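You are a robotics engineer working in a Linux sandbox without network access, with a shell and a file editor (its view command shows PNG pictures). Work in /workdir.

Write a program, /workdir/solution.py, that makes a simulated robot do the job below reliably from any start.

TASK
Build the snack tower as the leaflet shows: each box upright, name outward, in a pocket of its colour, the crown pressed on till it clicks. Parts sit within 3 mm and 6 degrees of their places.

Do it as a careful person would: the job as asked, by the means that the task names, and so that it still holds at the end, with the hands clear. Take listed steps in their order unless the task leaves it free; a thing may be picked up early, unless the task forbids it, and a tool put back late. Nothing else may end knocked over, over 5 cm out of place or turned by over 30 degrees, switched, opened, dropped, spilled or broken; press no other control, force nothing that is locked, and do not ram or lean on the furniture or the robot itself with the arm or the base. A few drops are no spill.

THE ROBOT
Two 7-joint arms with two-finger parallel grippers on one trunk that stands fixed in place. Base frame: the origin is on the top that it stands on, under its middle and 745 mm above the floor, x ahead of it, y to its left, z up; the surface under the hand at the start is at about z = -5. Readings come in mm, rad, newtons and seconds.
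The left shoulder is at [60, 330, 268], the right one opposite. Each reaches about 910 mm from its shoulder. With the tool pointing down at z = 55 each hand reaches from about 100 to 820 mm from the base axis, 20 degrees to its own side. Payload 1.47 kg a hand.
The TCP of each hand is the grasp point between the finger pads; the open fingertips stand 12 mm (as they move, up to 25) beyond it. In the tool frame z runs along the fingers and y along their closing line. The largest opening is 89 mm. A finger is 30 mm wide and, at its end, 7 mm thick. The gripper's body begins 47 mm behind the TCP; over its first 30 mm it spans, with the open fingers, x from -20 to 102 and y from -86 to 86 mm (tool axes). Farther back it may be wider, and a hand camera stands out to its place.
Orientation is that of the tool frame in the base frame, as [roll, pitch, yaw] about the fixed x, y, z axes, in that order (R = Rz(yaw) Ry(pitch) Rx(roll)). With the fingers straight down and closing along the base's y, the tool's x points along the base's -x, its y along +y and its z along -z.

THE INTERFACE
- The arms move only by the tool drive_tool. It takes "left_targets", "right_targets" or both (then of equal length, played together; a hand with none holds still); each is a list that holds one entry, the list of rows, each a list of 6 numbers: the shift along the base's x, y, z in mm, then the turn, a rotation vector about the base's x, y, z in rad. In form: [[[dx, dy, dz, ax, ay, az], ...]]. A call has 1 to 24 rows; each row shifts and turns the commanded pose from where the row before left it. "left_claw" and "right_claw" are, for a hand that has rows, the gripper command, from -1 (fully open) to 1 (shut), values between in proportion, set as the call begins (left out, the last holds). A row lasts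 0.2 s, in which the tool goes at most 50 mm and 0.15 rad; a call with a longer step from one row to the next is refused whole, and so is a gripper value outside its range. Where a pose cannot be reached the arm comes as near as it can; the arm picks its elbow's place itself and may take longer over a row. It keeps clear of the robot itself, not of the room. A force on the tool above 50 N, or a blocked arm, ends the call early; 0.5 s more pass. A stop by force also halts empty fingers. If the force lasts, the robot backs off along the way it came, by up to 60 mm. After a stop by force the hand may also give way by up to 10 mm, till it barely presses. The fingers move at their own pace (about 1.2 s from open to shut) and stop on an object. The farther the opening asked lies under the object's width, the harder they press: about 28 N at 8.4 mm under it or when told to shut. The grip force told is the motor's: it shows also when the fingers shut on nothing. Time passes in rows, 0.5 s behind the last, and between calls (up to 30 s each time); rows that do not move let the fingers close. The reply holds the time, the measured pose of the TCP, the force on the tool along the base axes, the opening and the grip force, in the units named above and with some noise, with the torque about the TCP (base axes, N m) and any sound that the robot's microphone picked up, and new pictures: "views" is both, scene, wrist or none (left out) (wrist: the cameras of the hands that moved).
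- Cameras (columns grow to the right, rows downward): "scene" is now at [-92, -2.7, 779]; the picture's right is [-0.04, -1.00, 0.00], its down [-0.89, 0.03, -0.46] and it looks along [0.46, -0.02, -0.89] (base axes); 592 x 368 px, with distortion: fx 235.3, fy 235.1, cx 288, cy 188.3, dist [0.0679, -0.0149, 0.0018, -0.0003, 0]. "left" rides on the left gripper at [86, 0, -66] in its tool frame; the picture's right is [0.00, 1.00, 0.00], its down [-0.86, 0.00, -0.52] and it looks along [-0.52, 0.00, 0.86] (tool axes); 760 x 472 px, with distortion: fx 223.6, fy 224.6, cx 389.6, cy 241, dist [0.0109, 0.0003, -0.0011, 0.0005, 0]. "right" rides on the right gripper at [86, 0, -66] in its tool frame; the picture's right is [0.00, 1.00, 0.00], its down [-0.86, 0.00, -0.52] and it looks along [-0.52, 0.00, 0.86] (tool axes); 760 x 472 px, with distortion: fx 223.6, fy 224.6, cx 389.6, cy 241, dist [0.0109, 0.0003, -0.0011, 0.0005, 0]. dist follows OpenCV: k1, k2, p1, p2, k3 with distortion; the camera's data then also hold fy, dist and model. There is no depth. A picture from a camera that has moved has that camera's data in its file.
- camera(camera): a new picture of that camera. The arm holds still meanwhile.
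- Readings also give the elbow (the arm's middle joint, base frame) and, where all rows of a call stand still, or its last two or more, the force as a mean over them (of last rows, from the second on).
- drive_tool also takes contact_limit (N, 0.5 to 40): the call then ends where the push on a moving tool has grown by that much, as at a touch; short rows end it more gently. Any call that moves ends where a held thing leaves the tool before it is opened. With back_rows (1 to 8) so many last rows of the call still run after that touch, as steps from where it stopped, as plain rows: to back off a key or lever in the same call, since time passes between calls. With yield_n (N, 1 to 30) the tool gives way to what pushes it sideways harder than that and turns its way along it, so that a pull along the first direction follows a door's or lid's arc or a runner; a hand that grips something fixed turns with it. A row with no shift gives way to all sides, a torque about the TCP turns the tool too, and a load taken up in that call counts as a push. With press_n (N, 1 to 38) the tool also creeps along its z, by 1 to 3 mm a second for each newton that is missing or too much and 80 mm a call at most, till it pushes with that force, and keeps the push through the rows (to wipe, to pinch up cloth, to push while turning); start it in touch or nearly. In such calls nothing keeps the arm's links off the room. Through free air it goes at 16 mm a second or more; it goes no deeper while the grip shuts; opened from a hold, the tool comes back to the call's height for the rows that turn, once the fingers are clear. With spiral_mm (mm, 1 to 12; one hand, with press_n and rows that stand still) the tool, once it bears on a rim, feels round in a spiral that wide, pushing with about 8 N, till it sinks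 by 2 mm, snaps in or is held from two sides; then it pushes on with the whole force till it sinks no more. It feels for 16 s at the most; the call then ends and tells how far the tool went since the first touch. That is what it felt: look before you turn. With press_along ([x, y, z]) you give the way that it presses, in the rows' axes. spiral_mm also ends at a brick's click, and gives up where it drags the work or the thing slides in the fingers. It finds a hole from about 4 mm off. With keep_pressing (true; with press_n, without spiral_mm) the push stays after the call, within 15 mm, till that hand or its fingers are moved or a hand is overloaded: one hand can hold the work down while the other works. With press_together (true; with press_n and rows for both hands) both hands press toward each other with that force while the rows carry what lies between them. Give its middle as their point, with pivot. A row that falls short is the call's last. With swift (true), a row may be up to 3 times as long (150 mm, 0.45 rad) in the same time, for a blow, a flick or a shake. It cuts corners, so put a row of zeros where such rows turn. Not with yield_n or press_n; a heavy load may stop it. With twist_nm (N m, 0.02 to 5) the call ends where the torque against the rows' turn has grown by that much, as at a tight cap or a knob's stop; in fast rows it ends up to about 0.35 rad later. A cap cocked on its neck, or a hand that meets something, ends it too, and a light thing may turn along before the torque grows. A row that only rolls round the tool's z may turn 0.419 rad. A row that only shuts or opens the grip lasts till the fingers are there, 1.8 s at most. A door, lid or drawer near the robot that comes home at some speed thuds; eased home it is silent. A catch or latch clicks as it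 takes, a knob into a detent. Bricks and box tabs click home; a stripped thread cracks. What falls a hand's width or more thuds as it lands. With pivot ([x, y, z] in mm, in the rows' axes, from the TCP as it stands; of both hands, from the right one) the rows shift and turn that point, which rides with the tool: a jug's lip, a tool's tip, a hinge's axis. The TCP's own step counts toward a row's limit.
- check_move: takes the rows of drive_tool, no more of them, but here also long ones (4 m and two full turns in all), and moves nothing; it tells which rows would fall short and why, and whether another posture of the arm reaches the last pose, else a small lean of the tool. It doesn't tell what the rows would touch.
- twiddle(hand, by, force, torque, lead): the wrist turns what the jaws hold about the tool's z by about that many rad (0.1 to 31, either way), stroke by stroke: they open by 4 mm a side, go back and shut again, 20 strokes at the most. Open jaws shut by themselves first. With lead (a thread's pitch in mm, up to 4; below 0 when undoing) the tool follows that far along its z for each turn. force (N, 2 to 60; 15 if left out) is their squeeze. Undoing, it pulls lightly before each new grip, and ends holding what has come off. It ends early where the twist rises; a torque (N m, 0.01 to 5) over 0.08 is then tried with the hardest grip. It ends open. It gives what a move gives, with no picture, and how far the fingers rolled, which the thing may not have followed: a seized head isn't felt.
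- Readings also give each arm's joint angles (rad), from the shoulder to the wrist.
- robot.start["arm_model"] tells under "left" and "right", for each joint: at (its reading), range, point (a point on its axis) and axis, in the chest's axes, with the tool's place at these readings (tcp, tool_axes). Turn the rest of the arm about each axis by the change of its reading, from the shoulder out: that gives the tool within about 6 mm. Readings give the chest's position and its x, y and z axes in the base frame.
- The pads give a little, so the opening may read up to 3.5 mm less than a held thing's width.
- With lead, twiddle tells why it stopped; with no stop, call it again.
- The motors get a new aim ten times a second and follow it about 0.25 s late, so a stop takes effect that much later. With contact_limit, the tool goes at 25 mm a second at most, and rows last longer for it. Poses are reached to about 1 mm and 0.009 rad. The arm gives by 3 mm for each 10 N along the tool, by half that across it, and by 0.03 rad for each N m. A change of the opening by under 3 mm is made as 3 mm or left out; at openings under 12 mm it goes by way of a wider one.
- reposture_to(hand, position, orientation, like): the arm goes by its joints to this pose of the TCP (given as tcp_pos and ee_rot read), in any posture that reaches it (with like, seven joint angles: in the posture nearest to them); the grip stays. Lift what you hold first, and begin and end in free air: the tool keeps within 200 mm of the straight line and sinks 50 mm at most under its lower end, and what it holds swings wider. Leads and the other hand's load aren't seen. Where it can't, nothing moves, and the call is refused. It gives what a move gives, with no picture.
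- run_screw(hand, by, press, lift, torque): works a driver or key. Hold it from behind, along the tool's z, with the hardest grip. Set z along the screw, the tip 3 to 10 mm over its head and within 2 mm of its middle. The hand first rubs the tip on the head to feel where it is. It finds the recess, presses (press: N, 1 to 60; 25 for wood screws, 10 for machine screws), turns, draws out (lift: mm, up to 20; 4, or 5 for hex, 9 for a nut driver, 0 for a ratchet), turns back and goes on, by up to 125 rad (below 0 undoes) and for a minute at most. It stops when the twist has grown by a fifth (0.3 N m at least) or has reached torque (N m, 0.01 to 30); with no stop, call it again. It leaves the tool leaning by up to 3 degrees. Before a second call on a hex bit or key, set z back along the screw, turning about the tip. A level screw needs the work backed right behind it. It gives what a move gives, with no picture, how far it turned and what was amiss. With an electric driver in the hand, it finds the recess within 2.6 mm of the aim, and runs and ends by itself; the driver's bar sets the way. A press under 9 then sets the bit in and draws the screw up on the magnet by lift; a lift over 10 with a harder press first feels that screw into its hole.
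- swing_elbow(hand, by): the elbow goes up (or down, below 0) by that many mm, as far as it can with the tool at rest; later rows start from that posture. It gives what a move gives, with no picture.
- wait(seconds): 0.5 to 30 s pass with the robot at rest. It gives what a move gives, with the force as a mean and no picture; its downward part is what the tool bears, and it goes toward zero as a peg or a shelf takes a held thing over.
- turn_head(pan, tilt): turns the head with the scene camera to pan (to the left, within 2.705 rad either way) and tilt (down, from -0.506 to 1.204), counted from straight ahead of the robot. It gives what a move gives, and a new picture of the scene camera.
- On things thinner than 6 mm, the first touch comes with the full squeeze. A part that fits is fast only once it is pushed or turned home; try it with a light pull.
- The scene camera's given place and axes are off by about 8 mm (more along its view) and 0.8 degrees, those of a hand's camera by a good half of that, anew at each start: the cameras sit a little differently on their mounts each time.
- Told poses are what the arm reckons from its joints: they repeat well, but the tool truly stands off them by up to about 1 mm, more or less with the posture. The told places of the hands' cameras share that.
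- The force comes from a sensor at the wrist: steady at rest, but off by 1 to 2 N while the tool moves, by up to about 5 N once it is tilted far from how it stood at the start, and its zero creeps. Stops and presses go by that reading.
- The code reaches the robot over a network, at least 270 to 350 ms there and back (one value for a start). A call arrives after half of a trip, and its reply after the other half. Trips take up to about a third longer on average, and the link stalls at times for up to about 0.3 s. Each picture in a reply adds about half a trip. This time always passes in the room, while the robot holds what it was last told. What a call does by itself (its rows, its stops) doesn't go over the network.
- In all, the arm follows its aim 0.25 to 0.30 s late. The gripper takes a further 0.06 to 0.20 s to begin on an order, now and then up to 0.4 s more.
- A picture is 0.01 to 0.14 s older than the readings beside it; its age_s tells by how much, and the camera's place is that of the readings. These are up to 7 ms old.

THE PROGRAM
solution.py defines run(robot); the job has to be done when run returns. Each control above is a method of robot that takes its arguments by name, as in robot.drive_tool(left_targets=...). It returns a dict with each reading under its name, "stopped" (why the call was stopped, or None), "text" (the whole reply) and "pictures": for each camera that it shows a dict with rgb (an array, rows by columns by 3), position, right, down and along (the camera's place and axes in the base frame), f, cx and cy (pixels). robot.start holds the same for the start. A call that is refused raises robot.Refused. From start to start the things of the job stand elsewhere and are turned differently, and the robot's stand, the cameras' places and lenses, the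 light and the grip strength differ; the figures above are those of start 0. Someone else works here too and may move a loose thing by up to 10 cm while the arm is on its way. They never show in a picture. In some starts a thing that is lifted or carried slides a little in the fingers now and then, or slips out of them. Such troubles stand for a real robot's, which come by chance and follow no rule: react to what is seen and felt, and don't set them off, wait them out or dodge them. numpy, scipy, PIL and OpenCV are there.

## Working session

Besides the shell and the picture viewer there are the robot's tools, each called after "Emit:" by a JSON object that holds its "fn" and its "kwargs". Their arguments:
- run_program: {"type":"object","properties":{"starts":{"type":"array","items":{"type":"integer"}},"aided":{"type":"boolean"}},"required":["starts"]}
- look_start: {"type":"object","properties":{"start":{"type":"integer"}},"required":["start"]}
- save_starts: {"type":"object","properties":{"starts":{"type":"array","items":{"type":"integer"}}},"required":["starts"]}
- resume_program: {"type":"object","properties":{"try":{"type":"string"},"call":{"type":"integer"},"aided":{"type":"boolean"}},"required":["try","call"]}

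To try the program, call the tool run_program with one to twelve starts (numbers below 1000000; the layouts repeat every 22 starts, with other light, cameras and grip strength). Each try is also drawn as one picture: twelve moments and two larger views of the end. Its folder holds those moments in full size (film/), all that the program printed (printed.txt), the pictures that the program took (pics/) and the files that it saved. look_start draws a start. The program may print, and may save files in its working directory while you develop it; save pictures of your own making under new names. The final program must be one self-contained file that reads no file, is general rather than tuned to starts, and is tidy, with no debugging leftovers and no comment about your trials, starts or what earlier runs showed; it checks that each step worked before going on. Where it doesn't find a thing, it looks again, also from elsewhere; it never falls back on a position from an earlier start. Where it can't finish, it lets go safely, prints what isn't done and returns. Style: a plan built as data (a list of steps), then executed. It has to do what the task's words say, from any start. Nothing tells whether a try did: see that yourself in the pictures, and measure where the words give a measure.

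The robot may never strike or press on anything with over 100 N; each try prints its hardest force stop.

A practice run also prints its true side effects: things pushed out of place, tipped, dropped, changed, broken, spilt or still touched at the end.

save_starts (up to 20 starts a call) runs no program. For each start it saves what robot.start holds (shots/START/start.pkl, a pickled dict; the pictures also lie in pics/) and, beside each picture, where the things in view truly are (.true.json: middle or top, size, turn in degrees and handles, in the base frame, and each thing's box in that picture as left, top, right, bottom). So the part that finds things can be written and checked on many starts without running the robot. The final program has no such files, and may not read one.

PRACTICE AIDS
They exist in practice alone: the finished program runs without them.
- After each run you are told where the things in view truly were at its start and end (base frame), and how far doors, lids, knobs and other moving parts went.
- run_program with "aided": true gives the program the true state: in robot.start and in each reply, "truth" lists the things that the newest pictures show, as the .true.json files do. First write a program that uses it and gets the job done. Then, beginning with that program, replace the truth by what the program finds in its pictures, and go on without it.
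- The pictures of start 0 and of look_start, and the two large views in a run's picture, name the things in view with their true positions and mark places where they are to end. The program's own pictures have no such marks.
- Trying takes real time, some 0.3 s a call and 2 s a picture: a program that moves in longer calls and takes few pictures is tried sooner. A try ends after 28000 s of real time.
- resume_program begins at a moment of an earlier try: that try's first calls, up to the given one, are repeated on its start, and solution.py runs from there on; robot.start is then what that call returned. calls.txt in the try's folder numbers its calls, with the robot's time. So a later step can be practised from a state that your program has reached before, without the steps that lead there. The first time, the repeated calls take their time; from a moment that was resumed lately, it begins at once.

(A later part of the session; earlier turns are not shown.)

```bash
cd /workdir && cat src/50_scene.py
```

```text
# ---------------------------------------------------------------- what stands where

ACROSS = np.arange(-1300, 1301, 20)


class Thing:
    """A part: where it is (None: not known), and the part and seat that it has been fitted to."""

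    def __init__(self, kind):
        self.kind, self.name, self.shape = kind, kind.name, kind.shape
        self.pose = self.last_place = self.parent = self.seat = None
        self.faced = False

    @property
    def play(self):
        """How its pose may be off: a thing that does not stand may also have rolled or tipped."""
        middle = rotated(self.pose, self.shape.points.mean(0))
        return self.kind.play if self.pose[2, 2] > 0.99 else free_about(middle, 1.5, 4)


class Finding(namedtuple("Finding", "pose quality support weight count")):
    """A fitted pose: how well the colours of so many pixels and so many edge points bear it out."""

    @property
    def merit(self):
        return 0.6 * min(self.quality, 1.3) + self.support

    @property
    def is_credible(self):
        return self.support > 1 or self.support > 0.45 and (self.merit > 0.8 or self.weight < 160)


class Scene:
    """What the program knows of the table.

    fence: how far ahead the arms may swing at each y of ACROSS.  A bare wall shows in no stereo
    pair and may stand at a slant, so they go farther out only where a part lies.
    """

    def __init__(self):
        self.table, self.tower_in_doubt = 0.0, False
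        self.things = [Thing(kind) for kind in KINDS.values() for _ in range(kind.count)]
        self.clutter = cKDTree(lattice(np.arange(150, 900, 30), np.arange(-900, 900, 30), [200]))
        self.table_spots, self.fence = np.zeros((0, 3)), 680 - abs(ACROSS) / 4

    def named(self, name):
        return [thing for thing in self.things if thing.name == name]

    def the(self, name):
        return self.named(name)[0]

    def known(self, but=()):
        return [thing for thing in self.things if thing.pose is not None and thing not in but]

    def bodies(self, but=()):
        return [(thing.shape, thing.pose, 1.0) for thing in self.known(but)]

    def points(self, but=()):
        return np.concatenate([np.zeros((0, 3))] + [carried(thing.pose, thing.shape.points)
                                                    for thing in self.known(but)])

    def floor_plan(self, but):
        """All that stands on the table, seen from above, as a search tree."""
        return cKDTree(np.r_[self.points(but), self.clutter.data, TRUNK.data][:, :2])

    def move(self, thing, pose):
        """Notes a new pose; what has been fitted to the thing goes along."""
        for other in self.known():
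            if other.parent is thing:
                self.move(other, pose @ inverse(thing.pose) @ other.pose)
        thing.pose, thing.last_place = pose, pose[:3, 3]

    def forget(self, thing):
        """Notes that a thing is not where it was; the tower is later sought as a whole."""
        if thing.name == "base" or any(other.parent is thing for other in self.things):
            self.tower_in_doubt = True
        else:
            thing.pose = thing.parent = thing.seat = None

    def family(self, thing):
        """The thing and all that has been fitted to it."""
        return [thing] + [part for other in self.things if other.parent is thing
                          for part in self.family(other)]

    def unit_of(self, thing):
        """The thing and the parts that sit directly on it, which are sighted together."""
        return [thing] + [other for other in self.things if other.parent is thing]

    def is_on_tower(self, thing):
        points = carried(inverse(self.the("base").pose) @ thing.pose, thing.shape.points)
        return length(points[:, :2]).min() < 90

    def depth_in_table(self, thing, pose):
        return max(self.table - carried(pose, thing.shape.points)[:, 2].min(), 0)

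    def outline(self, thing):
        parts = self.unit_of(thing)
        return Assembly(parts) if parts[1:] else thing.shape

    def unexplained(self, views, but=()):
        """The views with their labels, less the pixels that the known things account for."""
        pictures = [(view, view.labels.copy()) for view in views]
        for view, labels in pictures:
            for thing in self.known(but):
                view.blank(labels, thing.shape, thing.pose)
        return pictures

    def shown_match(self, thing, pictures, pose):
        """How well the colours match on those patches of the thing that nothing hides."""
        shape, bodies = self.outline(thing), self.bodies(self.unit_of(thing))
        alone = shape is thing.shape
        if not (alone and thing.name in ("base", "tier")):
            bodies.append((shape, pose, -1.0))
        match = colour_match(pictures, thinned(shape.patches, 500 if alone else 3000), pose,
                             bodies=bodies)
        return match._replace(quality=match.quality / (thing.kind.usual_quality if alone else 0.8))

    def judge(self, thing, pictures, pose, freedom):
        """Fits the thing near a pose; a merit above 1 means that it is there."""
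        views = [view for view, _ in pictures]
        fit = fit_edges(views, self.outline(thing), pose, freedom, self.bodies(self.unit_of(thing)))
        match = self.shown_match(thing, pictures, fit.pose)
        support = (fit.support / thing.kind.usual_support if fit.count > 14
                   else 0.7 * (match.quality > 0.4))
        support *= self.depth_in_table(thing, fit.pose) < 5
        return Finding(fit.pose, match.quality, support, match.weight, fit.count)

    def track(self, thing, views, freedom=None, facing=False):
        """Fits the thing anew near its known pose; False if the views show that it is not there."""
        pictures = [(view, view.labels) for view in views]
        freedom = thing.play if freedom is None else freedom
        finding = self.judge(thing, pictures, thing.pose, freedom)
        if finding.count < 20 and (finding.weight < 60 or thing.seat and finding.quality > -0.2):
            return True
        if finding.merit < 1.1 and finding.support < 0.9:
            pose = fit_colours(self.unexplained(views, self.family(thing)), self.outline(thing),
                               thing.pose, 3 * freedom)
            other = self.judge(thing, pictures, pose, freedom)
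            if (other.merit > finding.merit + 0.15 and other.support > finding.support
                    and other.count > 14):
                finding = other
        if finding.is_credible:
            self.move(thing, self.face(thing, pictures, finding.pose) if facing else finding.pose)
        return finding.is_credible

    def track_in_hand(self, thing, view, held):
        """The thing's pose in the tool's frame, or None.

        The grip narrows a box, so only its edges from finger to finger are used, and only a clear
        shift counts.
        """
        self.move(thing, view.tool @ held)
        if not thing.kind.swivel:
            thing.shape = thing.shape.edges_along(held[1, :3])
        found = self.track(thing, [view], play_in_hand(view.tool, thing.pose, thing.kind.swivel))
        thing.shape, seen = thing.kind.shape, inverse(view.tool) @ thing.pose
        if not found:
            return None
        return held if is_near(held, seen, *thing.kind.blur) else seen

    def review(self, view, but):
        """Forgets the loose things under the camera that are gone; tells whether there are any."""
        gone = []
        for thing in self.known(but):
            if thing.parent is None and unit(view.eye[:3, 3] - thing.pose[:3, 3])[2] > 0.72:
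                match = self.shown_match(thing, [(view, view.labels)], thing.pose)
                in_view = view.read(view.labels, carried(thing.pose, thing.shape.points)) != UNSEEN
                if (in_view.mean() > 0.5 and match.weight > 250 and match.quality < 0.3
                        and not self.track(thing, [view])):
                    gone.append(thing)
        for thing in gone:
            self.forget(thing)
        return bool(gone)

    def settle(self, thing, seat):
        """Notes whether the thing, as last seen, is in the seat."""
        seated = is_near(thing.pose, self.seat_pose(seat), 5, 180 if thing.kind.handles else 10)
        thing.parent, thing.seat = (self.the(seat.step.on), seat) if seated else (None, None)

    def find_tower(self, views):
        """Finds the base, with all that is on it, near where it was."""
        base = self.the("base")
        if self.track(base, views, loose(2, 2, 1)):
            return True
        skin, whole, was = Shape(), Assembly(self.family(base)), base.pose
        points = carried(was, whole.patches[:, :3] + unit(whole.patches[:, 3:6]))
        bodies = self.bodies([base])
        skin.patches = whole.patches[np.any([view.shows(points, bodies) for view in views], 0)]
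        pictures = self.unexplained(views, self.family(base))
        for guess in colour_guesses(pictures, skin, np.eye(4), self.spots(was[:3, 3]), 3):
            poses = guess @ spin(np.radians(QUARTERS))
            gains = colour_match(pictures, skin.patches, poses).gain
            self.move(base, poses[np.argmax(gains * (1 + 0.01 * poses[:, :, 0] @ was[:, 0]))])
            if self.track(base, views, loose(3, 4)):
                return True
        self.move(base, was)
        return False

    def check_seats(self, under, views):
        """Looks at a part and those fitted to it; returns the ones that are out of their seats."""
        parts = [thing for thing in self.family(self.the("base")) if thing.seat and (
            under in (thing, thing.parent) or thing is under.parent and thing.name == "tier")]
        for thing in parts:
            seat, is_bare = thing.seat, not self.family(thing)[1:]
            if is_bare:
                self.move(thing, self.seat_pose(seat))
            if not self.track(thing, views, loose(1.7, 3, 1.5, 0.7), facing=True):
                self.forget(thing)
            elif is_bare:
                self.settle(thing, seat)
        return [thing for thing in parts if thing.seat is None]

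    def face(self, thing, pictures, pose):
        """Chooses among the poses that share one outline; notes whether the choice was clear."""
        poses = pose @ thing.kind.twins
        bodies = self.bodies([thing]) + [(thing.kind.plain_part, pose, 2.0)]
        gains, qualities, weights = colour_match(pictures, thing.kind.telling_patches, poses,
                                                 bodies=bodies)
        best = gains.argmax()
        lead = gains[best] - max(np.median(gains), 0)
        clear = len(gains) == 1 or lead > 65
        if len(gains) > 2:
            near = np.arange(best - 30, best + 31)
            is_cut_off = weights.take(near[20:-20], mode="wrap").min() < 0.3 * weights[best]
            is_news = qualities[best] > 0.55 or weights[0] > 0.6 * weights[best]
            clear = lead > 20 and (not thing.faced or is_news and not (is_cut_off and gains[0] > 0))
            peak = (gains.take(near, mode="wrap") - 0.6 * gains[best]).clip(1e-9)
            best = round(np.average(near, weights=peak)) % len(gains)
        if thing.faced and not clear:
            return pose
        thing.faced = clear
        return poses[best]

    def examine(self, thing, pictures, pose, freedom):
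        """The best finding that a rough guess leads to."""
        first = self.judge(thing, pictures, pose, freedom)
        if first.merit < 0.6 or first.weight < 25:
            return first
        poses = first.pose @ thing.kind.vague_turns
        if abs(first.pose[2, 2]) < 0.6:
            middle = frame(carried(first.pose, thing.shape.points).mean(0))
            headings = middle @ thing.kind.vague_headings[:, None] @ inverse(middle)
            poses = np.concatenate(headings @ poses)
        others = [self.judge(thing, pictures, pose, freedom + loose(0, 2)) for pose in poses[1:]]
        best, thing.faced = max([first] + others, key=lambda finding: finding.merit), False
        return self.judge(thing, pictures, self.face(thing, pictures, best.pose), freedom / 2)

    def seek(self, thing, pictures, spots, count, may_have_fallen):
        """Poses in which the thing is seen at one of the spots, the surest first.

        The more freedom a guess had to suit the pictures, the more merit it needs.
        """
        trials = [(colour_guesses(pictures, thing.shape, rest, spots, count),
                   *((loose(2, 3, 0.7), 1.1) if rest[2, 2] == 1 else (loose(2, 3, 1.5, 2), 1.25)))
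                  for rest in thing.kind.rests[:None if may_have_fallen else 1]]
        if may_have_fallen:
            guesses = tumbled_guesses(pictures, thing.shape, spots, count)
            trials.append((guesses, loose(2, 4, 2, 4), 1.35))
        scored = []
        for guesses, freedom, needed in trials:
            for guess in guesses:
                finding = self.examine(thing, pictures, guess, freedom)
                sureness = min(1, finding.weight / 60, finding.count / 50 if needed > 1.2 else 1)
                scored.append((finding.merit * sureness - needed, finding.pose))
        return [pose for score, pose in sorted(scored, key=lambda pair: -pair[0]) if score > 0]

    def detect(self, name, views, spots, may_have_fallen=False):
        """Looks for the unknown things of a kind at the spots."""
        missing, taken = [thing for thing in self.named(name) if thing.pose is None], None
        spacing = 50 if may_have_fallen else 25
        while missing and taken != []:
            pictures, taken = self.unexplained(views), []
            for pose in self.seek(missing[0], pictures, spots, len(missing) + 3, may_have_fallen):
                middle = carried(pose, KINDS[name].shape.points).mean(0)
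                if missing and all(length(middle - other) > spacing for other in taken):
                    thing = missing.pop()
                    if thing.last_place is None:
                        self.unclutter(carried(pose, thing.shape.points))
                    thing.faced = False
                    self.move(thing, self.face(thing, pictures, pose))
                    taken.append(middle)
                    self.fence_in(thing)

    def unclutter(self, points):
        """Takes a part that the survey has overlooked out of the clutter."""
        self.clutter = cKDTree(self.clutter.data[cKDTree(points).query(self.clutter.data)[0] > 25])

    def fence_in(self, thing):
        x, y, _ = max(carried(thing.pose, thing.shape.points).tolist())
        self.fence = np.maximum(self.fence, x + 75 - abs(ACROSS - y) / 4)

    def free_seats(self, step):
        taken = [thing.seat for thing in self.things]
        return [Seat(step, turned) for turned in step.turns if Seat(step, turned) not in taken]

    def open_seats(self, thing):
        """The seats on the tower, as far as it is built, in which a lost thing may be."""
        tower = [part.name for part in self.family(self.the("base")) if part.pose is not None]
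        return [seat for step in PLAN if step.part == thing.name and step.on in tower
                for seat in self.free_seats(step)]

    def doubtful_points(self):
        """The points that the lost things would take up in their seats."""
        return [carried(self.seat_pose(seat), thing.shape.points)
                for thing in self.things if thing.pose is None for seat in self.open_seats(thing)]

    def ground_under(self, point):
        """Where a thing would land that fell from a point."""
        points = self.points()
        heights = points[length((points - point)[:, :2]) < 30, 2]
        return np.r_[point[:2], min(point[2], heights.max(initial=self.table))]

    def find_in_seats(self, thing, views):
        pictures = [(view, view.labels) for view in views]
        for seat in self.open_seats(thing):
            finding = self.judge(thing, pictures, self.seat_pose(seat), loose(1.5, 3, 1.5, 0.7))
            if finding.merit > 1.1 and finding.weight > 60 and finding.quality > 0.3:
                self.move(thing, self.face(thing, pictures, finding.pose))
                return self.settle(thing, seat)

    def search(self, thing, views, spots):
        """Looks for a lost thing in its seats, then standing or fallen at any of the spots."""
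        for view in views:
            self.review(view, [])
        self.find_in_seats(thing, views)
        if thing.pose is None and thing.name == "topper":
            holder = self.the("holder")
            if holder.pose is not None and not self.track(holder, views):
                self.forget(holder)
            self.detect("holder", views, spots)
            self.find_topper(views)
        self.detect(thing.name, views, spots, thing.name != "holder")

    def calibrate(self, views):
        """Learns the cameras' mounts and the table's height from the base and the tier."""
        things = [thing for thing in self.known() if thing.name in ("base", "tier")]
        lenses = list(dict.fromkeys(view.lens for view in views))
        for doubt in (6, 3, 1):
            sightings = [sighting_of(view, index, thing.shape, thing.pose,
                                     loose(doubt, doubt, doubt), self.bodies([thing]), 0.5)
                         for view in views for index, thing in enumerate(things)]
            for lens in lenses if doubt < 6 else ():
                view = finger_view([view for view in views if view.lens is lens])
                sightings.append(sighting_of(view, None, fingertip_shape(), view.tool,
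                                             loose(1, 0, 2 * doubt), [], 0.1))
            poses = adjust(list(filter(None, sightings)), lenses, [thing.pose for thing in things])
            for thing, pose in zip(things, poses):
                self.move(thing, pose)
                self.table = pose[2, 3]

    def refine(self, views):
        """Calibrates with all the views and fits the parts on the table anew."""
        self.calibrate(views)
        self.forget(self.the("topper"))
        for thing in self.known():
            self.move(thing, frame((self.table - thing.pose[2, 3]) * Z) @ thing.pose)
            self.track(thing, views, facing=True)
        self.find_topper(views)

    def read_survey(self, views):
        """Finds the parts and the clutter in pairs of views; False if even the base is missing."""
        for lens in {view.lens for view in views}:
            lens.balance([view for view in views if view.lens is lens])
        base, pictures = self.the("base"), self.unexplained(views[::2])
        pose = max(colour_guesses(pictures, base.shape, np.eye(4), self.spots(), 4),
                   key=lambda pose: colour_match(pictures, base.shape.patches, pose).gain)
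        self.move(base, pose)
        self.calibrate(views)
        base.pose = None
        for name in KINDS:
            if name != "topper":
                self.detect(name, views[::2], self.spots())
            if base.pose is None:
                return False
            if name == "tier":
                self.calibrate(views)
        self.refine(views)
        points = survey_points(views, self.table)
        robot = np.concatenate([view.balls for view in views[::2]])
        for centre in np.unique(robot, axis=0):
            points = points[length(points - centre[:3]) > centre[3] + 25]
        ours = cKDTree(np.r_[self.points(), TRUNK.data])
        self.clutter = cKDTree(solid_clutter(points[ours.query(points)[0] > 25], self.table))
        self.map_table()
        return True

    def map_table(self):
        """Notes the spots that are surely on the table: well between the parts and the arms."""
        hull = Delaunay(np.r_[self.points()[::20], list(SHOULDERS.values())][:, :2])
        spots = self.spots()
        around = spots[:, None, :2] + lattice((-45, 45), (-45, 45))
        self.table_spots = spots[(hull.find_simplex(around) >= 0).all(1)]

    def seat_pose(self, seat):
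        step, degrees = seat
        front = self.the(step.facing).pose[:3, 0]
        heading = np.arctan2(front[1], front[0]) + degrees * DEG
        return (frame(self.the(step.on).pose[:3, 3], turn(2, heading))
                @ frame((0, -step.radius, step.height)))

    def spots(self, near=None):
        spots = lattice(np.arange(-100, 850, 12), np.arange(-850, 750, 12), [self.table])
        return spots if near is None else spots[length((spots - near)[:, :2]) < 220]

    def find_topper(self, views):
        """Looks for the topper in its holder."""
        topper, holder = self.the("topper"), self.the("holder")
        if holder.pose is not None:
            pictures = self.unexplained(views, [topper])
            poses = holder.pose @ frame(12 * Z, turn(2, np.arange(0, 360, 10) * DEG))
            gains = colour_match(pictures, topper.shape.patches, poses).gain
            finding = max((self.judge(topper, pictures, pose, loose(0.5, 5, 0, 2))
                           for pose in poses[np.argsort(-gains)[:4]]), key=lambda each: each.merit)
            if finding.merit > 1:
                topper.faced = False
                self.move(topper, self.face(topper, pictures, finding.pose))
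```

```bash
cd /workdir && cat src/80_builder.py src/05_plan.py src/00_head.py
```

```text
# ---------------------------------------------------------------- doing the job

SURVEY = [("left", 400, 330, 180), ("left", 330, 130, -140), ("left", 430, 40, -70),
          ("left", 400, 200, 25), ("right", 270, -610, 150), ("right", 450, -330, 180),
          ("right", 330, -130, 140), ("right", 450, -480, 20)]
ATTEMPTS = 20


class Builder:
    """Carries out the steps of the plan."""

    def __init__(self, robot):
        self.rig, self.scene = Rig(robot), Scene()
        self.planner = Planner(self.scene)
        self.done, self.surveys, self.origin, self.misjudged = [], 0, None, None

    # Moving about and looking

    def travel(self, arm, joints):
        """Takes an arm to a posture through free air, with the other arm out of the way."""
        if joints is not PARKED:
            self.park(arm.other)
        arm.withdraw()
        hand = hand_balls(round(arm.gap))
        if arm.load:
            hand = np.r_[hand, carried_balls(arm.held, arm.load.shape.beads)]
        route = find_route(Space(self.scene, [arm.load]), arm.side, arm.joints, joints, hand,
                           robot_balls(arm.other.side, arm.other.joints))
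        if route is None:
            raise OutOfReach(f"there is no clear way for the {arm.side} arm")
        try:
            for posture in route:
                arm.go(posture)
        except Blocked:
            self.scene.fence = self.scene.fence - 60
            for thing in self.scene.known([arm.load]):
                self.scene.fence_in(thing)
            raise

    def park(self, arm):
        if abs(arm.joints - PARKED).max() > 0.2:
            self.travel(arm, PARKED)

    def view_from(self, side, joints):
        arm = self.rig.arms[side]
        self.travel(arm, joints)
        if arm.gap < 88:
            arm.set_gap(89)
        return arm.look()

    def survey_views(self, paired):
        """Views of the whole table, each time from other angles."""
        views, aside = [], (0, 25, -25)[self.surveys % 3]
        self.surveys += 1
        for side, x, y, heading in SURVEY:
            tool = frame((x, y, 320), turn(2, (heading + aside) * DEG) @ DOWN)
            joints = joints_for(side, tool)
            if joints is not None and Space(self.scene).room(robot_balls(side, joints)[3:]) > 10:
                with suppress(OutOfReach):
                    pair = [self.view_from(side, joints)]
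                    if paired:
                        self.rig.arms[side].glide(tool @ frame(40 * Y))
                        pair.append(self.rig.arms[side].look())
                    views += pair
        return views

    def views_around(self, point, sides=SIDES):
        """Near views of a point from up to three sides."""
        views = []
        for heading in CHANCE.uniform(0, 2 * np.pi) + 2 * np.pi * spread(3, 1):
            for side, joints in self.planner.lookouts(point, heading, sides):
                with suppress(OutOfReach):
                    views.append(self.view_from(side, joints))
                    break
        return views

    def view_tower(self, part):
        """Finds the tower anew in views from all sides of one of its parts."""
        views = self.views_around(part.pose[:3, 3] + 30 * Z)
        self.scene.tower_in_doubt = not views or not self.scene.find_tower(views)
        if self.scene.tower_in_doubt:
            raise Setback("the tower is not to be seen")
        return views

    def find(self, thing):
        """Looks for a thing around where it was last seen, then all over the table."""
        scene, thing.pose = self.scene, None
        if thing.last_place is not None:
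            point = scene.ground_under(thing.last_place)
            scene.search(thing, self.views_around(point), scene.spots(point))
        if thing.pose is None:
            scene.search(thing, self.survey_views(False), scene.spots())
        if thing.pose is None:
            raise Setback(f"the {thing.name} is nowhere to be seen")

    # Handling the parts

    @contextmanager
    def visit(self, arm, station):
        """Brings the arm over a station; one that proves out of reach is not planned again."""
        try:
            self.travel(arm, station.joints)
            arm.check_reach(station.tool)
            arm.way_out = arm.tool
            yield
        except OutOfReach:
            self.planner.failures.append((arm.side, station.tool))
            raise

    def arm_for(self, move):
        if move is None:
            self.planner.failures.clear()
            raise Setback("no hand can get at the part")
        return self.rig.arms[move.side]

    def approach(self, arm, move):
        """Looks at the thing twice on the way down to it; returns the tool's pose in the grip."""
        scene, thing, station = self.scene, move.source.thing, move.pick
        for is_last in (False, True):
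            view = arm.look()
            if thing.seat:
                self.check_site(thing.seat, view)
            found = thing.seat or scene.track(thing, [view], facing=True)
            if not found:
                scene.forget(thing)
            if scene.review(view, [thing]) or not found:
                raise Setback("a part is no longer where it was")
            tool = thing.pose @ move.grip.tool
            if not is_near(tool, station.tool, 6, 10):
                setback = OutOfReach if self.misjudged is thing else Setback
                self.misjudged = thing
                raise setback(f"the {thing.name} stands otherwise than it did")
            if not is_last:
                heights = (carried(thing.pose, thing.shape.points) - tool[:3, 3]) @ station.way
                arm.glide(frame(np.clip(heights.max() + 30, 35, 60) * station.way) @ tool)
        return tool

    def take(self, arm, move):
        """Closes the hand on a thing."""
        thing, grip, station = move.source.thing, move.grip, move.pick
        arm.set_gap(station.opening)
        with self.visit(arm, station):
            tool = self.approach(arm, move)
            if arm.feel(frame(-grip.dip * Z) @ tool, 5) and not is_near(arm.tool, tool, 3, 3):
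                raise OutOfReach(f"the hand met something beside the {thing.name}")
            arm.way_out = frame(HOVER * station.way) @ tool
            arm.set_gap(grip.width - thing.kind.squeeze)
            if not arm.is_gripping() or not -5 < arm.gap - grip.width < 5 + grip.slack:
                arm.set_gap(station.opening)
                self.scene.forget(thing)
                raise OutOfReach(f"the hand missed the {thing.name}")
        offset = (inverse(arm.tool) @ tool)[:3, 3] * (1, 0, 1)
        arm.load, arm.held, self.origin = thing, frame(offset) @ inverse(grip.tool), thing.pose
        thing.parent, thing.seat, self.rig.clicked = None, None, False

    def sight(self, arm, site):
        """Sees how the load sits in the hand; returns the tool's pose that puts it at the site."""
        scene, thing, view = self.scene, arm.load, arm.look()
        held = scene.track_in_hand(thing, view, arm.held)
        arm.held = arm.held if held is None else held
        if site.seat is None:
            return site.pose @ inverse(arm.held)
        if held is None:
            raise OutOfReach(f"the {thing.name} has shifted in the hand")
        self.check_site(site.seat, view)
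        return frame(thing.kind.slides * Z) @ scene.seat_pose(site.seat) @ inverse(arm.held)

    def check_site(self, seat, view):
        under = self.scene.the(seat.step.sighted_by)
        if not self.scene.track(under, [view], loose(1, 1, 1)):
            self.scene.tower_in_doubt = True
            raise OutOfReach(f"the {under.name} is no longer where it was")

    def sink(self, arm, tool):
        """Lowers the load from just above its seat; tells whether it went all the way in.

        A hoop that catches is not felt, but it is seen to swivel in the fingers.
        """
        thing, home = arm.load, tool[2, 3] + 5.5
        caught = arm.feel(frame((thing.kind.sinks - 5) * Z) @ tool, 1.2, 3)
        if "hoop" in thing.name and not caught:
            arm.feel(frame(max(thing.kind.sinks - 14, 0) * Z) @ tool, 2, 3)
            held = self.scene.track_in_hand(thing, arm.look(), arm.held)
            caught = held is None or apart(held, arm.held)[1] > 3 * DEG
        if thing.kind.slides:
            return not caught and is_near(arm.tool, tool, 1.5, 2)
        if not caught:
            arm.feel(frame(-4 * Z) @ tool, 2, 4)
        is_pegged = thing.name in ("drum", "tier")
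        if is_pegged and arm.tool[2, 3] > home:
            arm.feel(frame(-4 * Z) @ tool, 1.2, 10)
        if is_pegged and arm.tool[2, 3] > home:
            arm.drive([np.zeros(6)] * 3, press_n=8, spiral_mm=4, press_along=[0, 0, -1])
            if arm.tool[2, 3] > home:
                arm.drive([np.r_[8 * Z, 0, 0, 0]])
            arm.aim = arm.tool[:3, 3]
        return arm.tool[2, 3] < home

    def lower(self, arm, site, station):
        """Lowers the load until it rests; if it misses its seat, tries again close by.

        A pocket's edge can pass for that of a box, so each try starts from the first sighting.
        """
        thing = arm.load
        above = frame(((thing.kind.sinks if site.seat or thing.name == "topper" else 2) + 6) * Z)
        tool, held = self.sight(arm, site), arm.held
        if not is_near(tool, station.tool, 15, 20):
            raise Setback(f"the {thing.name} has shifted in the hand")
        arm.feel(above @ tool, 5)
        for x, y, degrees in thing.kind.nudges:
            if "box" in thing.name:
                arm.held = held
            nudge = site.pose @ frame((x, y, 0), turn(2, degrees * DEG)) @ inverse(site.pose)
            tool = nudge @ self.sight(arm, site)
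            if not is_near(frame(arm.aim, arm.tool[:3, :3]), above @ tool, 0.3, 0.5):
                arm.glide(frame(np.r_[tool[:2, 3], arm.aim[2]], tool[:3, :3]))
            if site.seat is None:
                arm.feel(frame(-4 * Z) @ tool, 2, 4)
            if site.seat is None or self.sink(arm, tool):
                return
            arm.glide(above @ tool)
        raise OutOfReach(f"the {thing.name} does not go down")

    def let_go(self, arm, site, station):
        """Opens the hand, draws it back and checks that the thing stands at the site."""
        scene, thing, arm.load = self.scene, arm.load, None
        scene.move(thing, arm.tool @ arm.held)
        arm.way_out = frame(arm.aim + HOVER * station.way, arm.tool[:3, :3])
        arm.set_gap(station.opening)
        arm.withdraw()
        view = arm.look()
        if site.seat:
            self.check_site(site.seat, view)
        scene.move(thing, scene.seat_pose(site.seat) if site.seat else site.pose)
        is_hidden = site.seat and thing.kind.handles
        if not (is_hidden or self.rig.clicked or scene.track(thing, [view])):
            scene.forget(thing)
            raise Setback(f"the {thing.name} did not stay where it was put")
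        if site.seat:
            scene.settle(thing, site.seat)

    def put(self, arm, site, station):
        with self.visit(arm, station):
            self.lower(arm, site, station)
        self.let_go(arm, site, station)

    def carry(self, move):
        arm = self.arm_for(move)
        if move.grip.width:
            self.take(arm, move)
            self.put(arm, move.goal, move.place)
        else:
            self.shove(arm, move)

    def shove(self, arm, move):
        """Pushes a thing along the table with shut fingers."""
        arm.set_gap(0)
        with self.visit(arm, move.pick):
            if arm.feel(self.approach(arm, move), 5):
                raise OutOfReach(f"the hand met something beside the {move.source.thing.name}")
            arm.feel(move.place.tool, 5)
            arm.way_out = frame(HOVER * move.place.way) @ arm.tool
        self.find(move.source.thing)

    def slide(self, move, lift):
        """Moves a thing a short way, lifting it by so many mm only."""
        arm = self.arm_for(move)
        self.take(arm, move)
        tool = frame(arm.aim + lift * Z, arm.tool[:3, :3])
        arm.glide(tool)
        twist = twist_between(move.source.pose, move.goal.pose)
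        for share in np.linspace(0, 1, int(length(twist[3:]) / 0.25) + 2)[1:]:
            arm.feel(nudged(move.source.pose, share * twist) @ inverse(move.source.pose) @ tool, 5)
        arm.feel(frame(-(lift + 3) * Z) @ arm.tool, 2, 8)
        self.let_go(arm, move.goal, move.place)

    def set_aside(self, arm):
        """Puts the load back where it came from, or else on a free spot, to be looked at anew."""
        thing, grips = arm.load, [Grip(inverse(arm.held), arm.gap + 2, 0)]
        thing.faced = False
        self.scene.move(thing, self.origin)
        origin, _ = self.planner.sites(thing, grips=grips)
        others = self.planner.free_sites(origin, [arm.side], self.origin[:3, 3], thing.kind.rests)
        for site in chain([origin], *others):
            if np.isfinite(site.least_costs[0]) and site.station(arm.side, 0):
                return self.put(arm, site, site.station(arm.side, 0))
        raise Setback(f"there is no place to put the {thing.name} down")

    def empty_hands(self):
        for arm in self.rig.arms.values():
            arm.withdraw()
            if arm.load:
                self.set_aside(arm)

    def recover(self):
        """Empties the hands, finds what is missing and puts back what has left its seat."""
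        self.empty_hands()
        if self.scene.tower_in_doubt:
            self.view_tower(self.scene.the("base"))
        for thing in self.scene.things:
            if thing.pose is None or not (thing.faced or thing.seat or thing.name == "base"):
                self.find(thing)
        for step in self.done:
            if step.action == "fit":
                self.fit(step)

    # The actions of the plan

    def survey(self, step):
        """Finds the parts and the clutter, and calibrates the cameras on the base."""
        scene, views = self.scene, self.survey_views(True)
        if not scene.read_survey(views):
            raise Setback(f"there is no base to be seen on the {step.part}")
        for side in SIDES[::-1]:
            views += self.views_around(scene.the("base").pose[:3, 3], [side])
        scene.refine(views)

    def stand(self, step):
        """Slides the base clear of the robot if need be, and chooses its front."""
        move = self.planner.base_shift()
        if move:
            self.slide(move, 6)
        self.scene.move(self.scene.the(step.part), self.planner.base_front())

    def fit(self, step):
        """Brings all parts of a kind into their seats."""
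        for _ in range(ATTEMPTS):
            things = [thing for thing in self.scene.named(step.part) if thing.seat is None]
            if not things:
                return
            things = [thing for thing in things if self.scene.is_on_tower(thing)] or things
            move = self.planner.next_move(things, self.scene.free_seats(step))
            if move is None:
                self.scene.forget(things[0])
            self.carry(move)
        raise Setback(f"the {step.part} does not come to sit right")

    def inspect(self, step):
        """Checks that a part, and those fitted to it, are in their seats."""
        part = self.scene.the(step.part)
        for thing in self.scene.check_seats(part, self.view_tower(part)):
            raise Setback(f"a {thing.name} is out of its seat")

    def centre(self, step):
        """Shifts a part that has play in its seat until it sits in the middle."""
        thing = self.scene.the(step.part)
        for distance, degrees in ((1.8, 3.5), (2, 4), (2.3, 5), (2.7, 5.5)):
            self.inspect(step)
            source, _ = self.planner.sites(thing, grips=thing.kind.handles)
            goal = source.moved(self.scene.seat_pose(thing.seat), thing.seat)
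            levelled = frame((goal.pose[2, 3] - thing.pose[2, 3]) * Z) @ thing.pose
            if is_near(levelled, goal.pose, distance, degrees):
                return
            self.slide(self.planner.best_move([(source, goal)]), 2.5)
        raise Setback(f"the {thing.name} does not stay in the middle")

    def press(self, step):
        """Presses on the part with shut fingers until it clicks."""
        thing = self.scene.the(step.part)
        top = thing.shape.points[:, 2].max()
        site, _ = self.planner.sites(thing, grips=grips_at(top * Z, ALL_ROUND, 0, depth=-4, most=0))
        if not self.rig.clicked:
            move = self.planner.best_move([(site, site)])
            arm = self.arm_for(move)
            arm.set_gap(0)
            with self.visit(arm, move.pick):
                arm.feel(frame(-8 * Z) @ self.approach(arm, move), 5)
                rest, touch = arm.reading("ft_force")[2], arm.reading("tcp_pos")
                for _ in range(30):
                    drift, push = arm.reading("tcp_pos") - touch, arm.reading("ft_force")[2] - rest
                    if self.rig.clicked or push > 40 or length(drift) > 9:
                        break
                    arm.drive([np.r_[-0.5 * drift[:2], -1.3, 0, 0, 0]])
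                arm.withdraw()
        if not self.rig.clicked:
            self.scene.tower_in_doubt = True
            raise Setback(f"the {thing.name} did not click")

    def do(self, step):
        """Carries out a step, mending setbacks; tells whether that worked."""
        for _ in range(ATTEMPTS):
            try:
                if self.done:
                    self.recover()
                getattr(self, step.action)(step)
                self.done.append(step)
                return True
            except Setback as setback:
                print(f"{step.action} {step.part}: {setback}")
        return False

    def retire(self):
        """Sets down whatever is still held and takes the hands away."""
        for _ in range(3):
            with suppress(Setback):
                self.empty_hands()
        for arm in self.rig.arms.values():
            with suppress(Setback):
                if arm.load:
                    arm.load, arm.way_out = None, arm.tool
                    arm.feel(frame((self.scene.table + 30 - arm.aim[2]) * Z) @ arm.tool, 5, 3)
                    arm.set_gap(arm.gap + 14)
                self.park(arm)


def run(robot):
    builder = Builder(robot)
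    try:
        for step in PLAN:
            if not builder.do(step):
                break
    except Exception as error:
        print(f"Stopped by an error: {error!r}")
    builder.retire()
    undone = [f"{step.action} {step.part}" for step in PLAN[len(builder.done):]]
    print("Not done: " + ", ".join(undone) if undone else "The tower is built.")


# ---------------------------------------------------------------- the job

# A seat lies at a radius and height from the part named by "on", at each of the turns (degrees)
# from the front of the part named by "facing"; the part "sighted_by" shows where that is.
Step = namedtuple("Step", "action part on facing sighted_by radius height turns",
                  defaults=(None,) * 6)
Seat = namedtuple("Seat", "step turned")
QUARTERS = (0, 90, 180, 270)
PLAN = [
    Step("survey", "table"),
    Step("stand", "base"),
    Step("fit", "drum", "base", "base", "base", 0, 14, QUARTERS),
    Step("fit", "yellow box", "base", "base", "base", 68, 14, QUARTERS),
    Step("fit", "green box", "base", "base", "base", 68, 14, (45, 135, 225, 315)),
    Step("inspect", "base"),
    Step("fit", "large hoop", "base", "base", "base", 0, 30, (0,)),
    Step("centre", "large hoop"),
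    Step("fit", "tier", "drum", "base", "base", 0, 79, QUARTERS),
    Step("fit", "purple box", "tier", "tier", "tier", 37, 5.7, QUARTERS),
    Step("inspect", "tier"),
    Step("fit", "small hoop", "tier", "base", "tier", 0, 19.5, (0,)),
    Step("centre", "small hoop"),
    Step("fit", "crown", "tier", "base", "tier", 0, 72, QUARTERS),
    Step("press", "crown"),
    Step("fit", "topper", "crown", "base", "crown", 0, 14, (0,)),
    Step("centre", "topper"),
    Step("inspect", "crown"),
]
"""Builds the snack tower of the leaflet with the two arms and their hand cameras.

The job is the list PLAN.  For each step the part is found in the pictures, a grip is chosen
that works both where it stands and where it belongs, and the result is checked by sight.
Lengths are in mm, angles in rad and poses are 4x4 matrices.  A part's own frame has its
origin under its middle, z up and its front (name, bow, sign) towards -y.
"""
from collections import namedtuple
from contextlib import contextmanager, suppress
from copy import copy
from functools import cached_property, lru_cache
from itertools import chain, product

import cv2
import numpy as np
from scipy.sparse.csgraph import dijkstra
from scipy.spatial import Delaunay, cKDTree
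from scipy.spatial.transform import Rotation
```

```bash
cd /workdir && cat src/30_views.py src/37_colour.py; cat dev/t76.py
```

```text
# ---------------------------------------------------------------- pictures

# The first and last hue (degrees) and the least chroma of each class of colour.
HUES = {WOOD: (24, 45, 0.18), YELLOW: (45, 85, 0.22), GREEN: (85, 175, 0.07),
        LILAC: (245, 280, 0.1), VIOLET: (280, 306, 0.1), PINK: (325, 378, 0.085),
        MAGENTA: (306, 340, 0.19)}


class Lens:
    """What is learnt about one hand camera: how it sits on its mount and what white looks like."""

    def __init__(self):
        self.error = np.zeros(6)
        self.mount = np.eye(4)
        self.white = np.ones(3, np.float32)

    def shift(self, step):
        self.error = self.error + step
        self.mount = nudged(np.eye(4), self.error)

    def balance(self, views):
        colours = np.concatenate([cv2.blur(view.rgb, (3, 3))[::4, ::4].reshape(-1, 3)
                                  for view in views]).astype(np.float32)
        is_bright = colours.min(1) > 0.45 * np.percentile(colours, 90)
        colours = colours[is_bright & (colours.max(1) < 248)]
        self.white = np.median(colours / colours[:, 1:2], 0)


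class View:
    """One picture of a hand camera, with the hand and the arms as they stood."""

    def __init__(self, picture, lens, tool, gap, balls):
        axes = np.array([picture[name] for name in ("right", "down", "along")], float).T
        self.told = frame(picture["position"], Rotation.from_matrix(axes).as_matrix())
        self.focal = np.array([picture["f"], picture.get("fy", picture["f"])], float)
        self.centre = np.array([picture["cx"], picture["cy"]]) - 0.5
        self.distortion = np.array(picture.get("dist", np.zeros(5)), float)
        self.rgb = np.ascontiguousarray(picture["rgb"], np.uint8)
        self.size = np.array(self.rgb.shape[1::-1])
        self.lens, self.tool, self.balls = lens, tool, balls
        self.gap, self.hand = gap, hand_shape(round(gap))

    @property
    def eye(self):
        return self.told @ self.lens.mount

    def project(self, points):
        """Pixels and depths of points."""
        eye = self.eye
        local = (points - eye[:3, 3]) @ eye[:3, :3]
        depth = np.maximum(local[..., 2], 1e-3)
        x, y = (local[..., 0] / depth).clip(-3, 3), (local[..., 1] / depth).clip(-3, 3)
        k1, k2, p1, p2, k3 = self.distortion
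        square = np.minimum(x * x + y * y, 5)
        scale = 1 + square * (k1 + square * (k2 + square * k3)) + 2 * (p1 * y + p2 * x)
        bent = np.stack([x * scale + p2 * square, y * scale + p1 * square], -1)
        return bent * self.focal + self.centre, depth

    def shows(self, points, bodies):
        """Which points are in the picture and hidden by neither the robot nor the bodies."""
        pixels, _ = self.project(points)
        shown = ((pixels > 6) & (pixels < self.size - 7)).all(1)
        eye = self.eye[:3, 3]
        rays, centres = points - eye, self.balls[:, :3] - eye
        ahead = np.clip(unit(rays) @ centres.T, 0, length(rays)[:, None])
        shown &= ((centres ** 2).sum(1) - 2 * ahead * (unit(rays) @ centres.T) + ahead ** 2
                  > self.balls[:, 3] ** 2).all(1)
        for shape, pose, grown in [(self.hand, self.tool, 0.7)] + bodies:
            if shown.any():
                back = inverse(pose)
                shown[shown] = ~shape.hides(carried(back, points[shown]), carried(back, eye), grown)
        return shown

    @cached_property
    def light(self):
        """The picture in proportion to the light, where a blurred edge keeps its place."""
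        return self.rgb.astype(np.float32) ** 2 / 255

    @cached_property
    def labels(self):
        """The colour class of each pixel."""
        image = cv2.GaussianBlur(self.rgb.astype(np.float32), (0, 0), 0.8)
        burnt = image > 251
        image /= self.lens.white
        image = np.where(burnt, image.max(2, keepdims=True), image)
        red, green, blue = cv2.split(np.log(image + 8))
        chroma, hue = cv2.cartToPolar(red - (green + blue) / 2, 0.866 * (green - blue),
                                      angleInDegrees=True)
        labels = np.where(chroma < 0.16, PALE, OTHER).astype(np.uint8)
        for label, (first, last, least) in HUES.items():
            labels[((hue - first) % 360 < last - first) & (chroma > least)] = label
        labels[burnt.any(2) & np.isin(labels, (PALE, OTHER, GREEN))] = GLARE
        columns, rows = self.size // 6
        pixels = lattice(spread(rows, 1), spread(columns, 1))[:, ::-1] * self.size
        rays = np.c_[(pixels - self.centre) / self.focal, np.ones(len(pixels))]
        sinking = np.maximum(-rotated(self.eye, rays)[:, 2], 0.3)
        shown = self.shows(carried(self.eye, rays * (0.8 * self.eye[2, 3] / sinking)[:, None]), [])
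        return labels * cv2.resize(shown.reshape(rows, columns).astype(np.uint8), tuple(self.size))

    def read(self, image, points):
        """The values that an image of this view has at points."""
        pixels = (self.project(points)[0] + 0.5).astype(int).clip(0, self.size - 1)
        return image[pixels[..., 1], pixels[..., 0]]

    def blank(self, labels, shape, pose):
        """Marks as unseen the pixels whose colour the shape accounts for."""
        pixels, depth = self.project(carried(pose, shape.patches[:, :3]))
        inside = ((pixels > 0) & (pixels < self.size - 1)).all(1)
        for colour in set(shape.patches[inside, 6].astype(int)) - {PALE, LABEL, BARE, ANY}:
            own = inside & (shape.patches[:, 6] == colour)
            brush = min(int((shape.pitch / 2 + 2) * self.focal[0] / depth[own].mean()), 20) + 2
            dots = np.rint(pixels[own]).astype(int)
            low, high = np.maximum(dots.min(0) - brush, 0), dots.max(0) + brush + 1
            window = labels[low[1]:high[1], low[0]:high[0]]
            cover = np.zeros_like(window)
            cover[tuple((dots - low).T[::-1])] = 1
            cover = cv2.dilate(cover, np.ones((2 * brush + 1,) * 2, np.uint8))
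            window[(cover > 0) & (AGREEMENT[colour, window] > 0)] = UNSEEN


class EdgeSearch:
    """The steps in colour that lie across a shape's edges, near where a pose puts them."""

    def __init__(self, view, shape, pose, reach, bodies):
        eye = view.eye
        points = carried(pose, shape.edges[:, :3])
        ways, edge_on, averted = (rotated(pose, shape.edges[:, k:k + 3]) for k in (3, 6, 9))
        sight = unit(points - eye[:3, 3])
        keep = abs((sight * edge_on).sum(1)) <= 0.044 * length(np.cross(sight, ways))
        keep &= (abs((sight * ways).sum(1)) < 0.97) & ((sight * averted).sum(1) >= 0)
        keep[keep] = view.shows(points[keep], [(shape, pose, -0.2)] + bodies)
        self.points, ways = points[keep], ways[keep]
        self.count = len(ways)
        if not self.count:
            return
        pixels, depth = view.project(self.points)
        motion = view.project(self.points[:, None] + 0.01 * np.eye(3))[0] - pixels[:, None]
        along = unit(np.einsum("ni,nij->nj", ways, motion))
        across = along[:, ::-1] * (-1, 1)
        self.slopes = 100 * np.einsum("nij,nj->ni", motion, across)
        self.half = int(np.clip(reach * view.focal[0] / np.median(depth), 2, 40) * 2) + 4
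        offsets = np.arange(-self.half - 2, self.half + 3) / 2
        profile = 0
        for aside in (-1, 0, 1):
            track = (pixels + aside * along)[:, None] + offsets[:, None] * across[:, None]
            profile += cv2.remap(view.light, track.astype(np.float32), None, cv2.INTER_CUBIC,
                                 borderMode=cv2.BORDER_REPLICATE) / 3
        profile = cv2.GaussianBlur(profile, (7, 1), 1.1)
        change = length(profile[:, 2:] - profile[:, :-2])
        before, here, after = change[:, :-2], change[:, 1:-1], change[:, 2:]
        contrast = here / (2 * profile[:, 2:-2].mean(2) + 20)
        self.strength = (here > before) * (here >= after) * ((contrast - 0.02) / 0.06).clip(0, 1)
        self.places = offsets[2:-2] + (after - before) / 4 / np.maximum(
            2 * here - before - after, 1e-3)
        self.pixels, self.across = pixels, across

    def jacobian(self, origin):
        """Pixels across each edge for a twist of the shape about the origin."""
        return np.c_[self.slopes, np.cross(self.points - origin, self.slopes)]

    def votes(self, shifts, blur):
        """How many edge points meet a step, for each row of shifts."""
        bell = np.exp(-0.5 * (np.arange(-12, 13) / 2 / blur) ** 2)
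        wide = np.pad(self.strength, ((0, 0), (13, 13)))
        near = (np.lib.stride_tricks.sliding_window_view(wide, 25, 1) * bell).max(2)
        index = np.rint(2 * shifts + self.half + 1).clip(0, near.shape[1] - 1).astype(int)
        return near[np.arange(self.count), index].sum(-1)

    def nearest(self, shift, blur):
        """Place and weight of the likeliest step for each edge point after a shift."""
        weights = self.strength * np.exp(-0.5 * ((self.places - shift[:, None]) / blur) ** 2)
        best = np.arange(self.count), weights.argmax(1)
        return self.places[best], weights[best]


Fit = namedtuple("Fit", "pose support count")


def settled(searches, slopes, step, earlier):
    """Refines a step on the nearest edges; gives its sum with the earlier one, and its support."""
    matrix = np.concatenate(slopes)
    for blur in (1.5, 1.2, 1, 0.8, 0.8):
        places, weights = np.concatenate(
            [search.nearest(slope @ step, blur) for search, slope in zip(searches, slopes)], 1)
        weighted = matrix.T * weights
        step = np.linalg.solve(weighted @ matrix + np.eye(len(step)), weighted @ places - earlier)
    return earlier + step, weights.mean()


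def fit_edges(views, shape, pose, freedom, bodies=()):
    """The pose that lays the shape's edges on those seen.

    The rows of freedom are the twists by which the pose may well be off.
    """
    freedom = freedom[length(freedom) > 0]
    corners = rotated(pose, shape.edges[::5, :3])[:, None]
    doubt = length(freedom[:, :3] + np.cross(freedom[:, 3:], corners)).max()
    total, support, count = np.zeros(len(freedom)), 0.0, 0
    for reach, scales in ((2.5 * doubt, (1, 0.6, 0.3, 0.15)), (2, ())):
        now = nudged(pose, total @ freedom)
        searches = [EdgeSearch(view, shape, now, reach, list(bodies)) for view in views]
        searches = [search for search in searches if search.count]
        count = sum(search.count for search in searches)
        if count < 8:
            return Fit(pose, 0.0, count)
        slopes = [search.jacobian(now[:3, 3]) @ freedom.T for search in searches]
        best = 0 * total[None]
        for scale in scales:
            tries = np.r_[best, CHANCE.normal(CHANCE.choice(best, 700), scale)]
            votes = sum(search.votes(tries @ slope.T, np.clip(scale * search.half / 16, 0.7, 3))
                        for search, slope in zip(searches, slopes))
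            best = tries[np.argsort(0.006 * (tries ** 2).sum(1) - votes / count)[:8]]
        steps = {(0,) * len(total), tuple(best[0])}
        total, support = max((settled(searches, slopes, step, total) for step in steps),
                             key=lambda outcome: outcome[1] - 0.006 * outcome[0] @ outcome[0])
    return Fit(nudged(pose, total @ freedom), support, count)


def loose(sideways, turning, upward=0.0, leaning=0.0):
    """The freedom of a thing that stands: mm sideways and upward, degrees otherwise."""
    return np.diag([sideways, sideways, upward, leaning * DEG, leaning * DEG, turning * DEG])


def free_about(pivot, shift, degrees):
    """The freedom of a thing that may lean any way about a point, given from its origin."""
    return np.r_[shift * np.eye(3, 6), degrees * DEG * np.c_[np.cross(pivot, np.eye(3)), np.eye(3)]]


def play_in_hand(tool, pose, swivel):
    """The freedom of a thing between the fingers, where it may also swivel by some degrees."""
    axes, lever = tool[:3, :3].T, pose[:3, 3] - carried(tool, 15 * Z)
    twists = np.r_[np.c_[axes, 0 * axes], np.c_[np.cross(axes, lever), axes] * DEG]
    return twists * np.array([1.2, 0.1 * swivel, 1.5, 0.3 * swivel, 3, swivel])[:, None]


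# ---------------------------------------------------------------- finding parts by their colours

def agreement_table():
    """How well each colour seen (column) bears out each colour expected (row)."""
    table = np.full((ANY + 1, ANY + 1), -0.4)
    white = [PALE, GLARE]
    table[:, white] = -0.8
    np.fill_diagonal(table, 1)
    table[[PALE, LABEL]], table[[BARE, ANY]], table[:, UNSEEN] = -0.6, 0, 0
    for expected, seen, value in (
            (PALE, white, 0.1), (LABEL, white, 0.3), (LABEL, [WOOD, PINK, OTHER], 0.2),
            (GOLD, YELLOW, 1), (GOLD, [WOOD, GLARE], 0.1), (GOLD, PALE, -0.3), (BARE, WOOD, -2),
            (LILAC, VIOLET, 0.5), (LILAC, GLARE, -0.4), (VIOLET, LILAC, 0.3),
            (PINK, [MAGENTA, GLARE], 0), (MAGENTA, PINK, 0.5), (WOOD, PINK, 0.1),
            (STRAW, [WOOD, YELLOW], 1), (STRAW, white, -0.2)):
        table[expected, seen] = value
    return table


AGREEMENT = agreement_table()
Match = namedtuple("Match", "gain quality weight")


def colour_match(pictures, patches, poses, agreement=AGREEMENT, bodies=None):
    """How well labelled views (view, labels) bear out the patches at each of the poses.

    If bodies are given, the patches that they hide are left out.
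    """
    points, areas = carried(poses, patches[:, :3]), rotated(poses, patches[:, 3:6])
    colours = patches[:, 6].astype(int)
    gain, most = np.zeros((2,) + poses.shape[:-2])
    for view, labels in pictures:
        rays = view.eye[:3, 3] - points
        ranges = length(rays)
        pixels = (areas * rays).sum(-1).clip(0) / ranges * view.focal.prod() / ranges.clip(220) ** 2
        if bodies is not None:
            pixels[pixels > 0] *= view.shows((points + unit(areas))[pixels > 0], bodies)
        seen = view.read(labels, points)
        gain += (pixels * agreement[colours, seen]).sum(-1)
        most += (pixels * agreement.max(1)[colours] * (seen != UNSEEN)).sum(-1)
    return Match(gain, gain / (most + 20), most)


def thinned(patches, count):
    """So many of the patches, standing for them all."""
    patches = CHANCE.permutation(patches[patches[:, 6] != ANY])
    patches[:, 3:6] *= max(1, len(patches) / count)
    return patches[:count]


def fit_colours(pictures, shape, pose, freedom, scales=(1, 0.5, 0.25, 0.1)):
    """The pose near the given one whose colours explain most of the pictures."""
    for scale in scales:
        steps = scale * CHANCE.normal(size=(120, len(freedom)))
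        steps[0] = 0
        poses = nudged(pose, steps @ freedom)
        patches = thinned(shape.patches, round(120 / scale ** 0.6))
        pose = poses[colour_match(pictures, patches, poses).gain.argmax()]
    return pose


def colour_guesses(pictures, shape, rest, spots, count):
    """Likely poses of a shape that rests in a given way at one of the spots, turned anyhow."""
    patches = thinned(shape.patches[~np.isin(shape.patches[:, 6], (PALE, LABEL))], 400)
    turned = spin(CHANCE.uniform(0, 2 * np.pi, len(patches))) @ rest
    patches = np.c_[carried(turned, patches[:, None, :3])[:, 0],
                    rotated(turned, patches[:, None, 3:6])[:, 0], patches[:, 6]]
    patches = patches[patches[:, 5] > -0.1]
    lenient = np.where(AGREEMENT < -1, AGREEMENT, AGREEMENT.clip(0))
    for share, kept in ((16, max(300, len(spots) // 12)), (120, None)):
        match = colour_match(pictures, patches[:share], frame(spots), lenient)
        scores = match.gain / (match.weight + 0.1 * match.weight.max() + 1e-9)
        spots = spots[np.argsort(-scores)[:kept]]
    guesses = []
    while len(spots) and len(guesses) < count:
        poses = frame(spots[0], turn(2, np.arange(0, 360, 7.5) * DEG)) @ rest
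        for scales in ((1, 0.5), (0.5, 0.2)):
            pose = poses[colour_match(pictures, thinned(shape.patches, 400), poses).gain.argmax()]
            pose = fit_colours(pictures, shape, pose, loose(8, 12), scales)
            poses[:, :3, 3] = pose[:3, 3]
        guesses.append(pose)
        spots = spots[length(spots - spots[0]) > 32]
    return guesses


def tumbled_guesses(pictures, shape, spots, count):
    """Likely poses of a shape that has come to rest anyhow, on or over one of the spots."""
    patches = shape.patches[~np.isin(shape.patches[:, 6], (PALE, LABEL, BARE, ANY))]
    cells = (spots + np.arange(3, 180, 6)[:, None, None] * Z).reshape(-1, 3).repeat(3, 0)
    cells += CHANCE.uniform(-1, 1, cells.shape) * (6, 6, 3)
    seen = [view.read(labels, cells) for view, labels in pictures]
    middle, poses = shape.points.mean(0), []
    for colour in set(patches[:, 6].astype(int)):
        votes = AGREEMENT[colour, seen].sum(0)
        likely = cells[votes > max(0.6 * votes.max(), 1.4)]
        if len(likely):
            places = frame(CHANCE.choice(likely, 6000), Rotation.random(6000, CHANCE).as_matrix())
            poses.extend(places @ frame(-CHANCE.choice(patches[patches[:, 6] == colour, :3], 6000)))
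    if not poses:
        return []
    poses = np.array(poses)
    flips = frame(middle, np.array([turn(axis, np.pi) for axis in range(3)])) @ frame(-middle)
    rounds = (10 * count, (1, 0.7, 0.5)), (2 * count, (0.5, 0.3, 0.2, 0.1)), (count, ())
    for kept, scales in rounds:
        gains = colour_match(pictures, thinned(shape.patches, 3000 // kept), poses).gain
        poses = np.array([
            fit_colours(pictures, shape, pose, free_about(rotated(pose, middle), 6, 14), scales)
            for pose in poses[np.argsort(-gains)[:kept]]])
        poses = np.concatenate([poses, *(poses @ flip for flip in flips)])
    return poses
# in-hand box tracking against truth
from d import *
tot=0;bad=[];moved=0
for d in sorted(glob.glob(f'/workdir/runs/{sys.argv[1]}')):
    R=Run(d.split('/')[-1])
    for n,l in enumerate(R.V):
        if l['by']!='sight' or (d.endswith('33_start71') and 48<n<64):continue
        a=l['state']['arms'][l['side']];
        if l['state']['things'][a['load']]['name'][-3:]!='box':continue
        sc=R.scene(n);t=sc.things[a['load']];v=R.view(n);h=t.shape.points[:,2].max()/2
        for k in range(3):
            H=sc.track_in_hand(t,v,a['held']);tot+=1
            if H is a['held']:continue
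            moved+=1
            if H is None:bad.append((d[-2:],n,None));continue
            c=carried(v.tool@H,h*Z)[0];c0=carried(v.tool@a['held'],h*Z)[0]
            T=min(l['truth'],key=lambda x:length(np.array(x['centre'])-c))
            bad.append((d[-2:],n,round(apart(H,a['held'])[1]/DEG,1),round(length((c0-T['centre'])[:2]),1),round(length((c-T['centre'])[:2]),1)))
print(tot,moved);print(' '.join('/'.join(map(str,b)) for b in bad))
```

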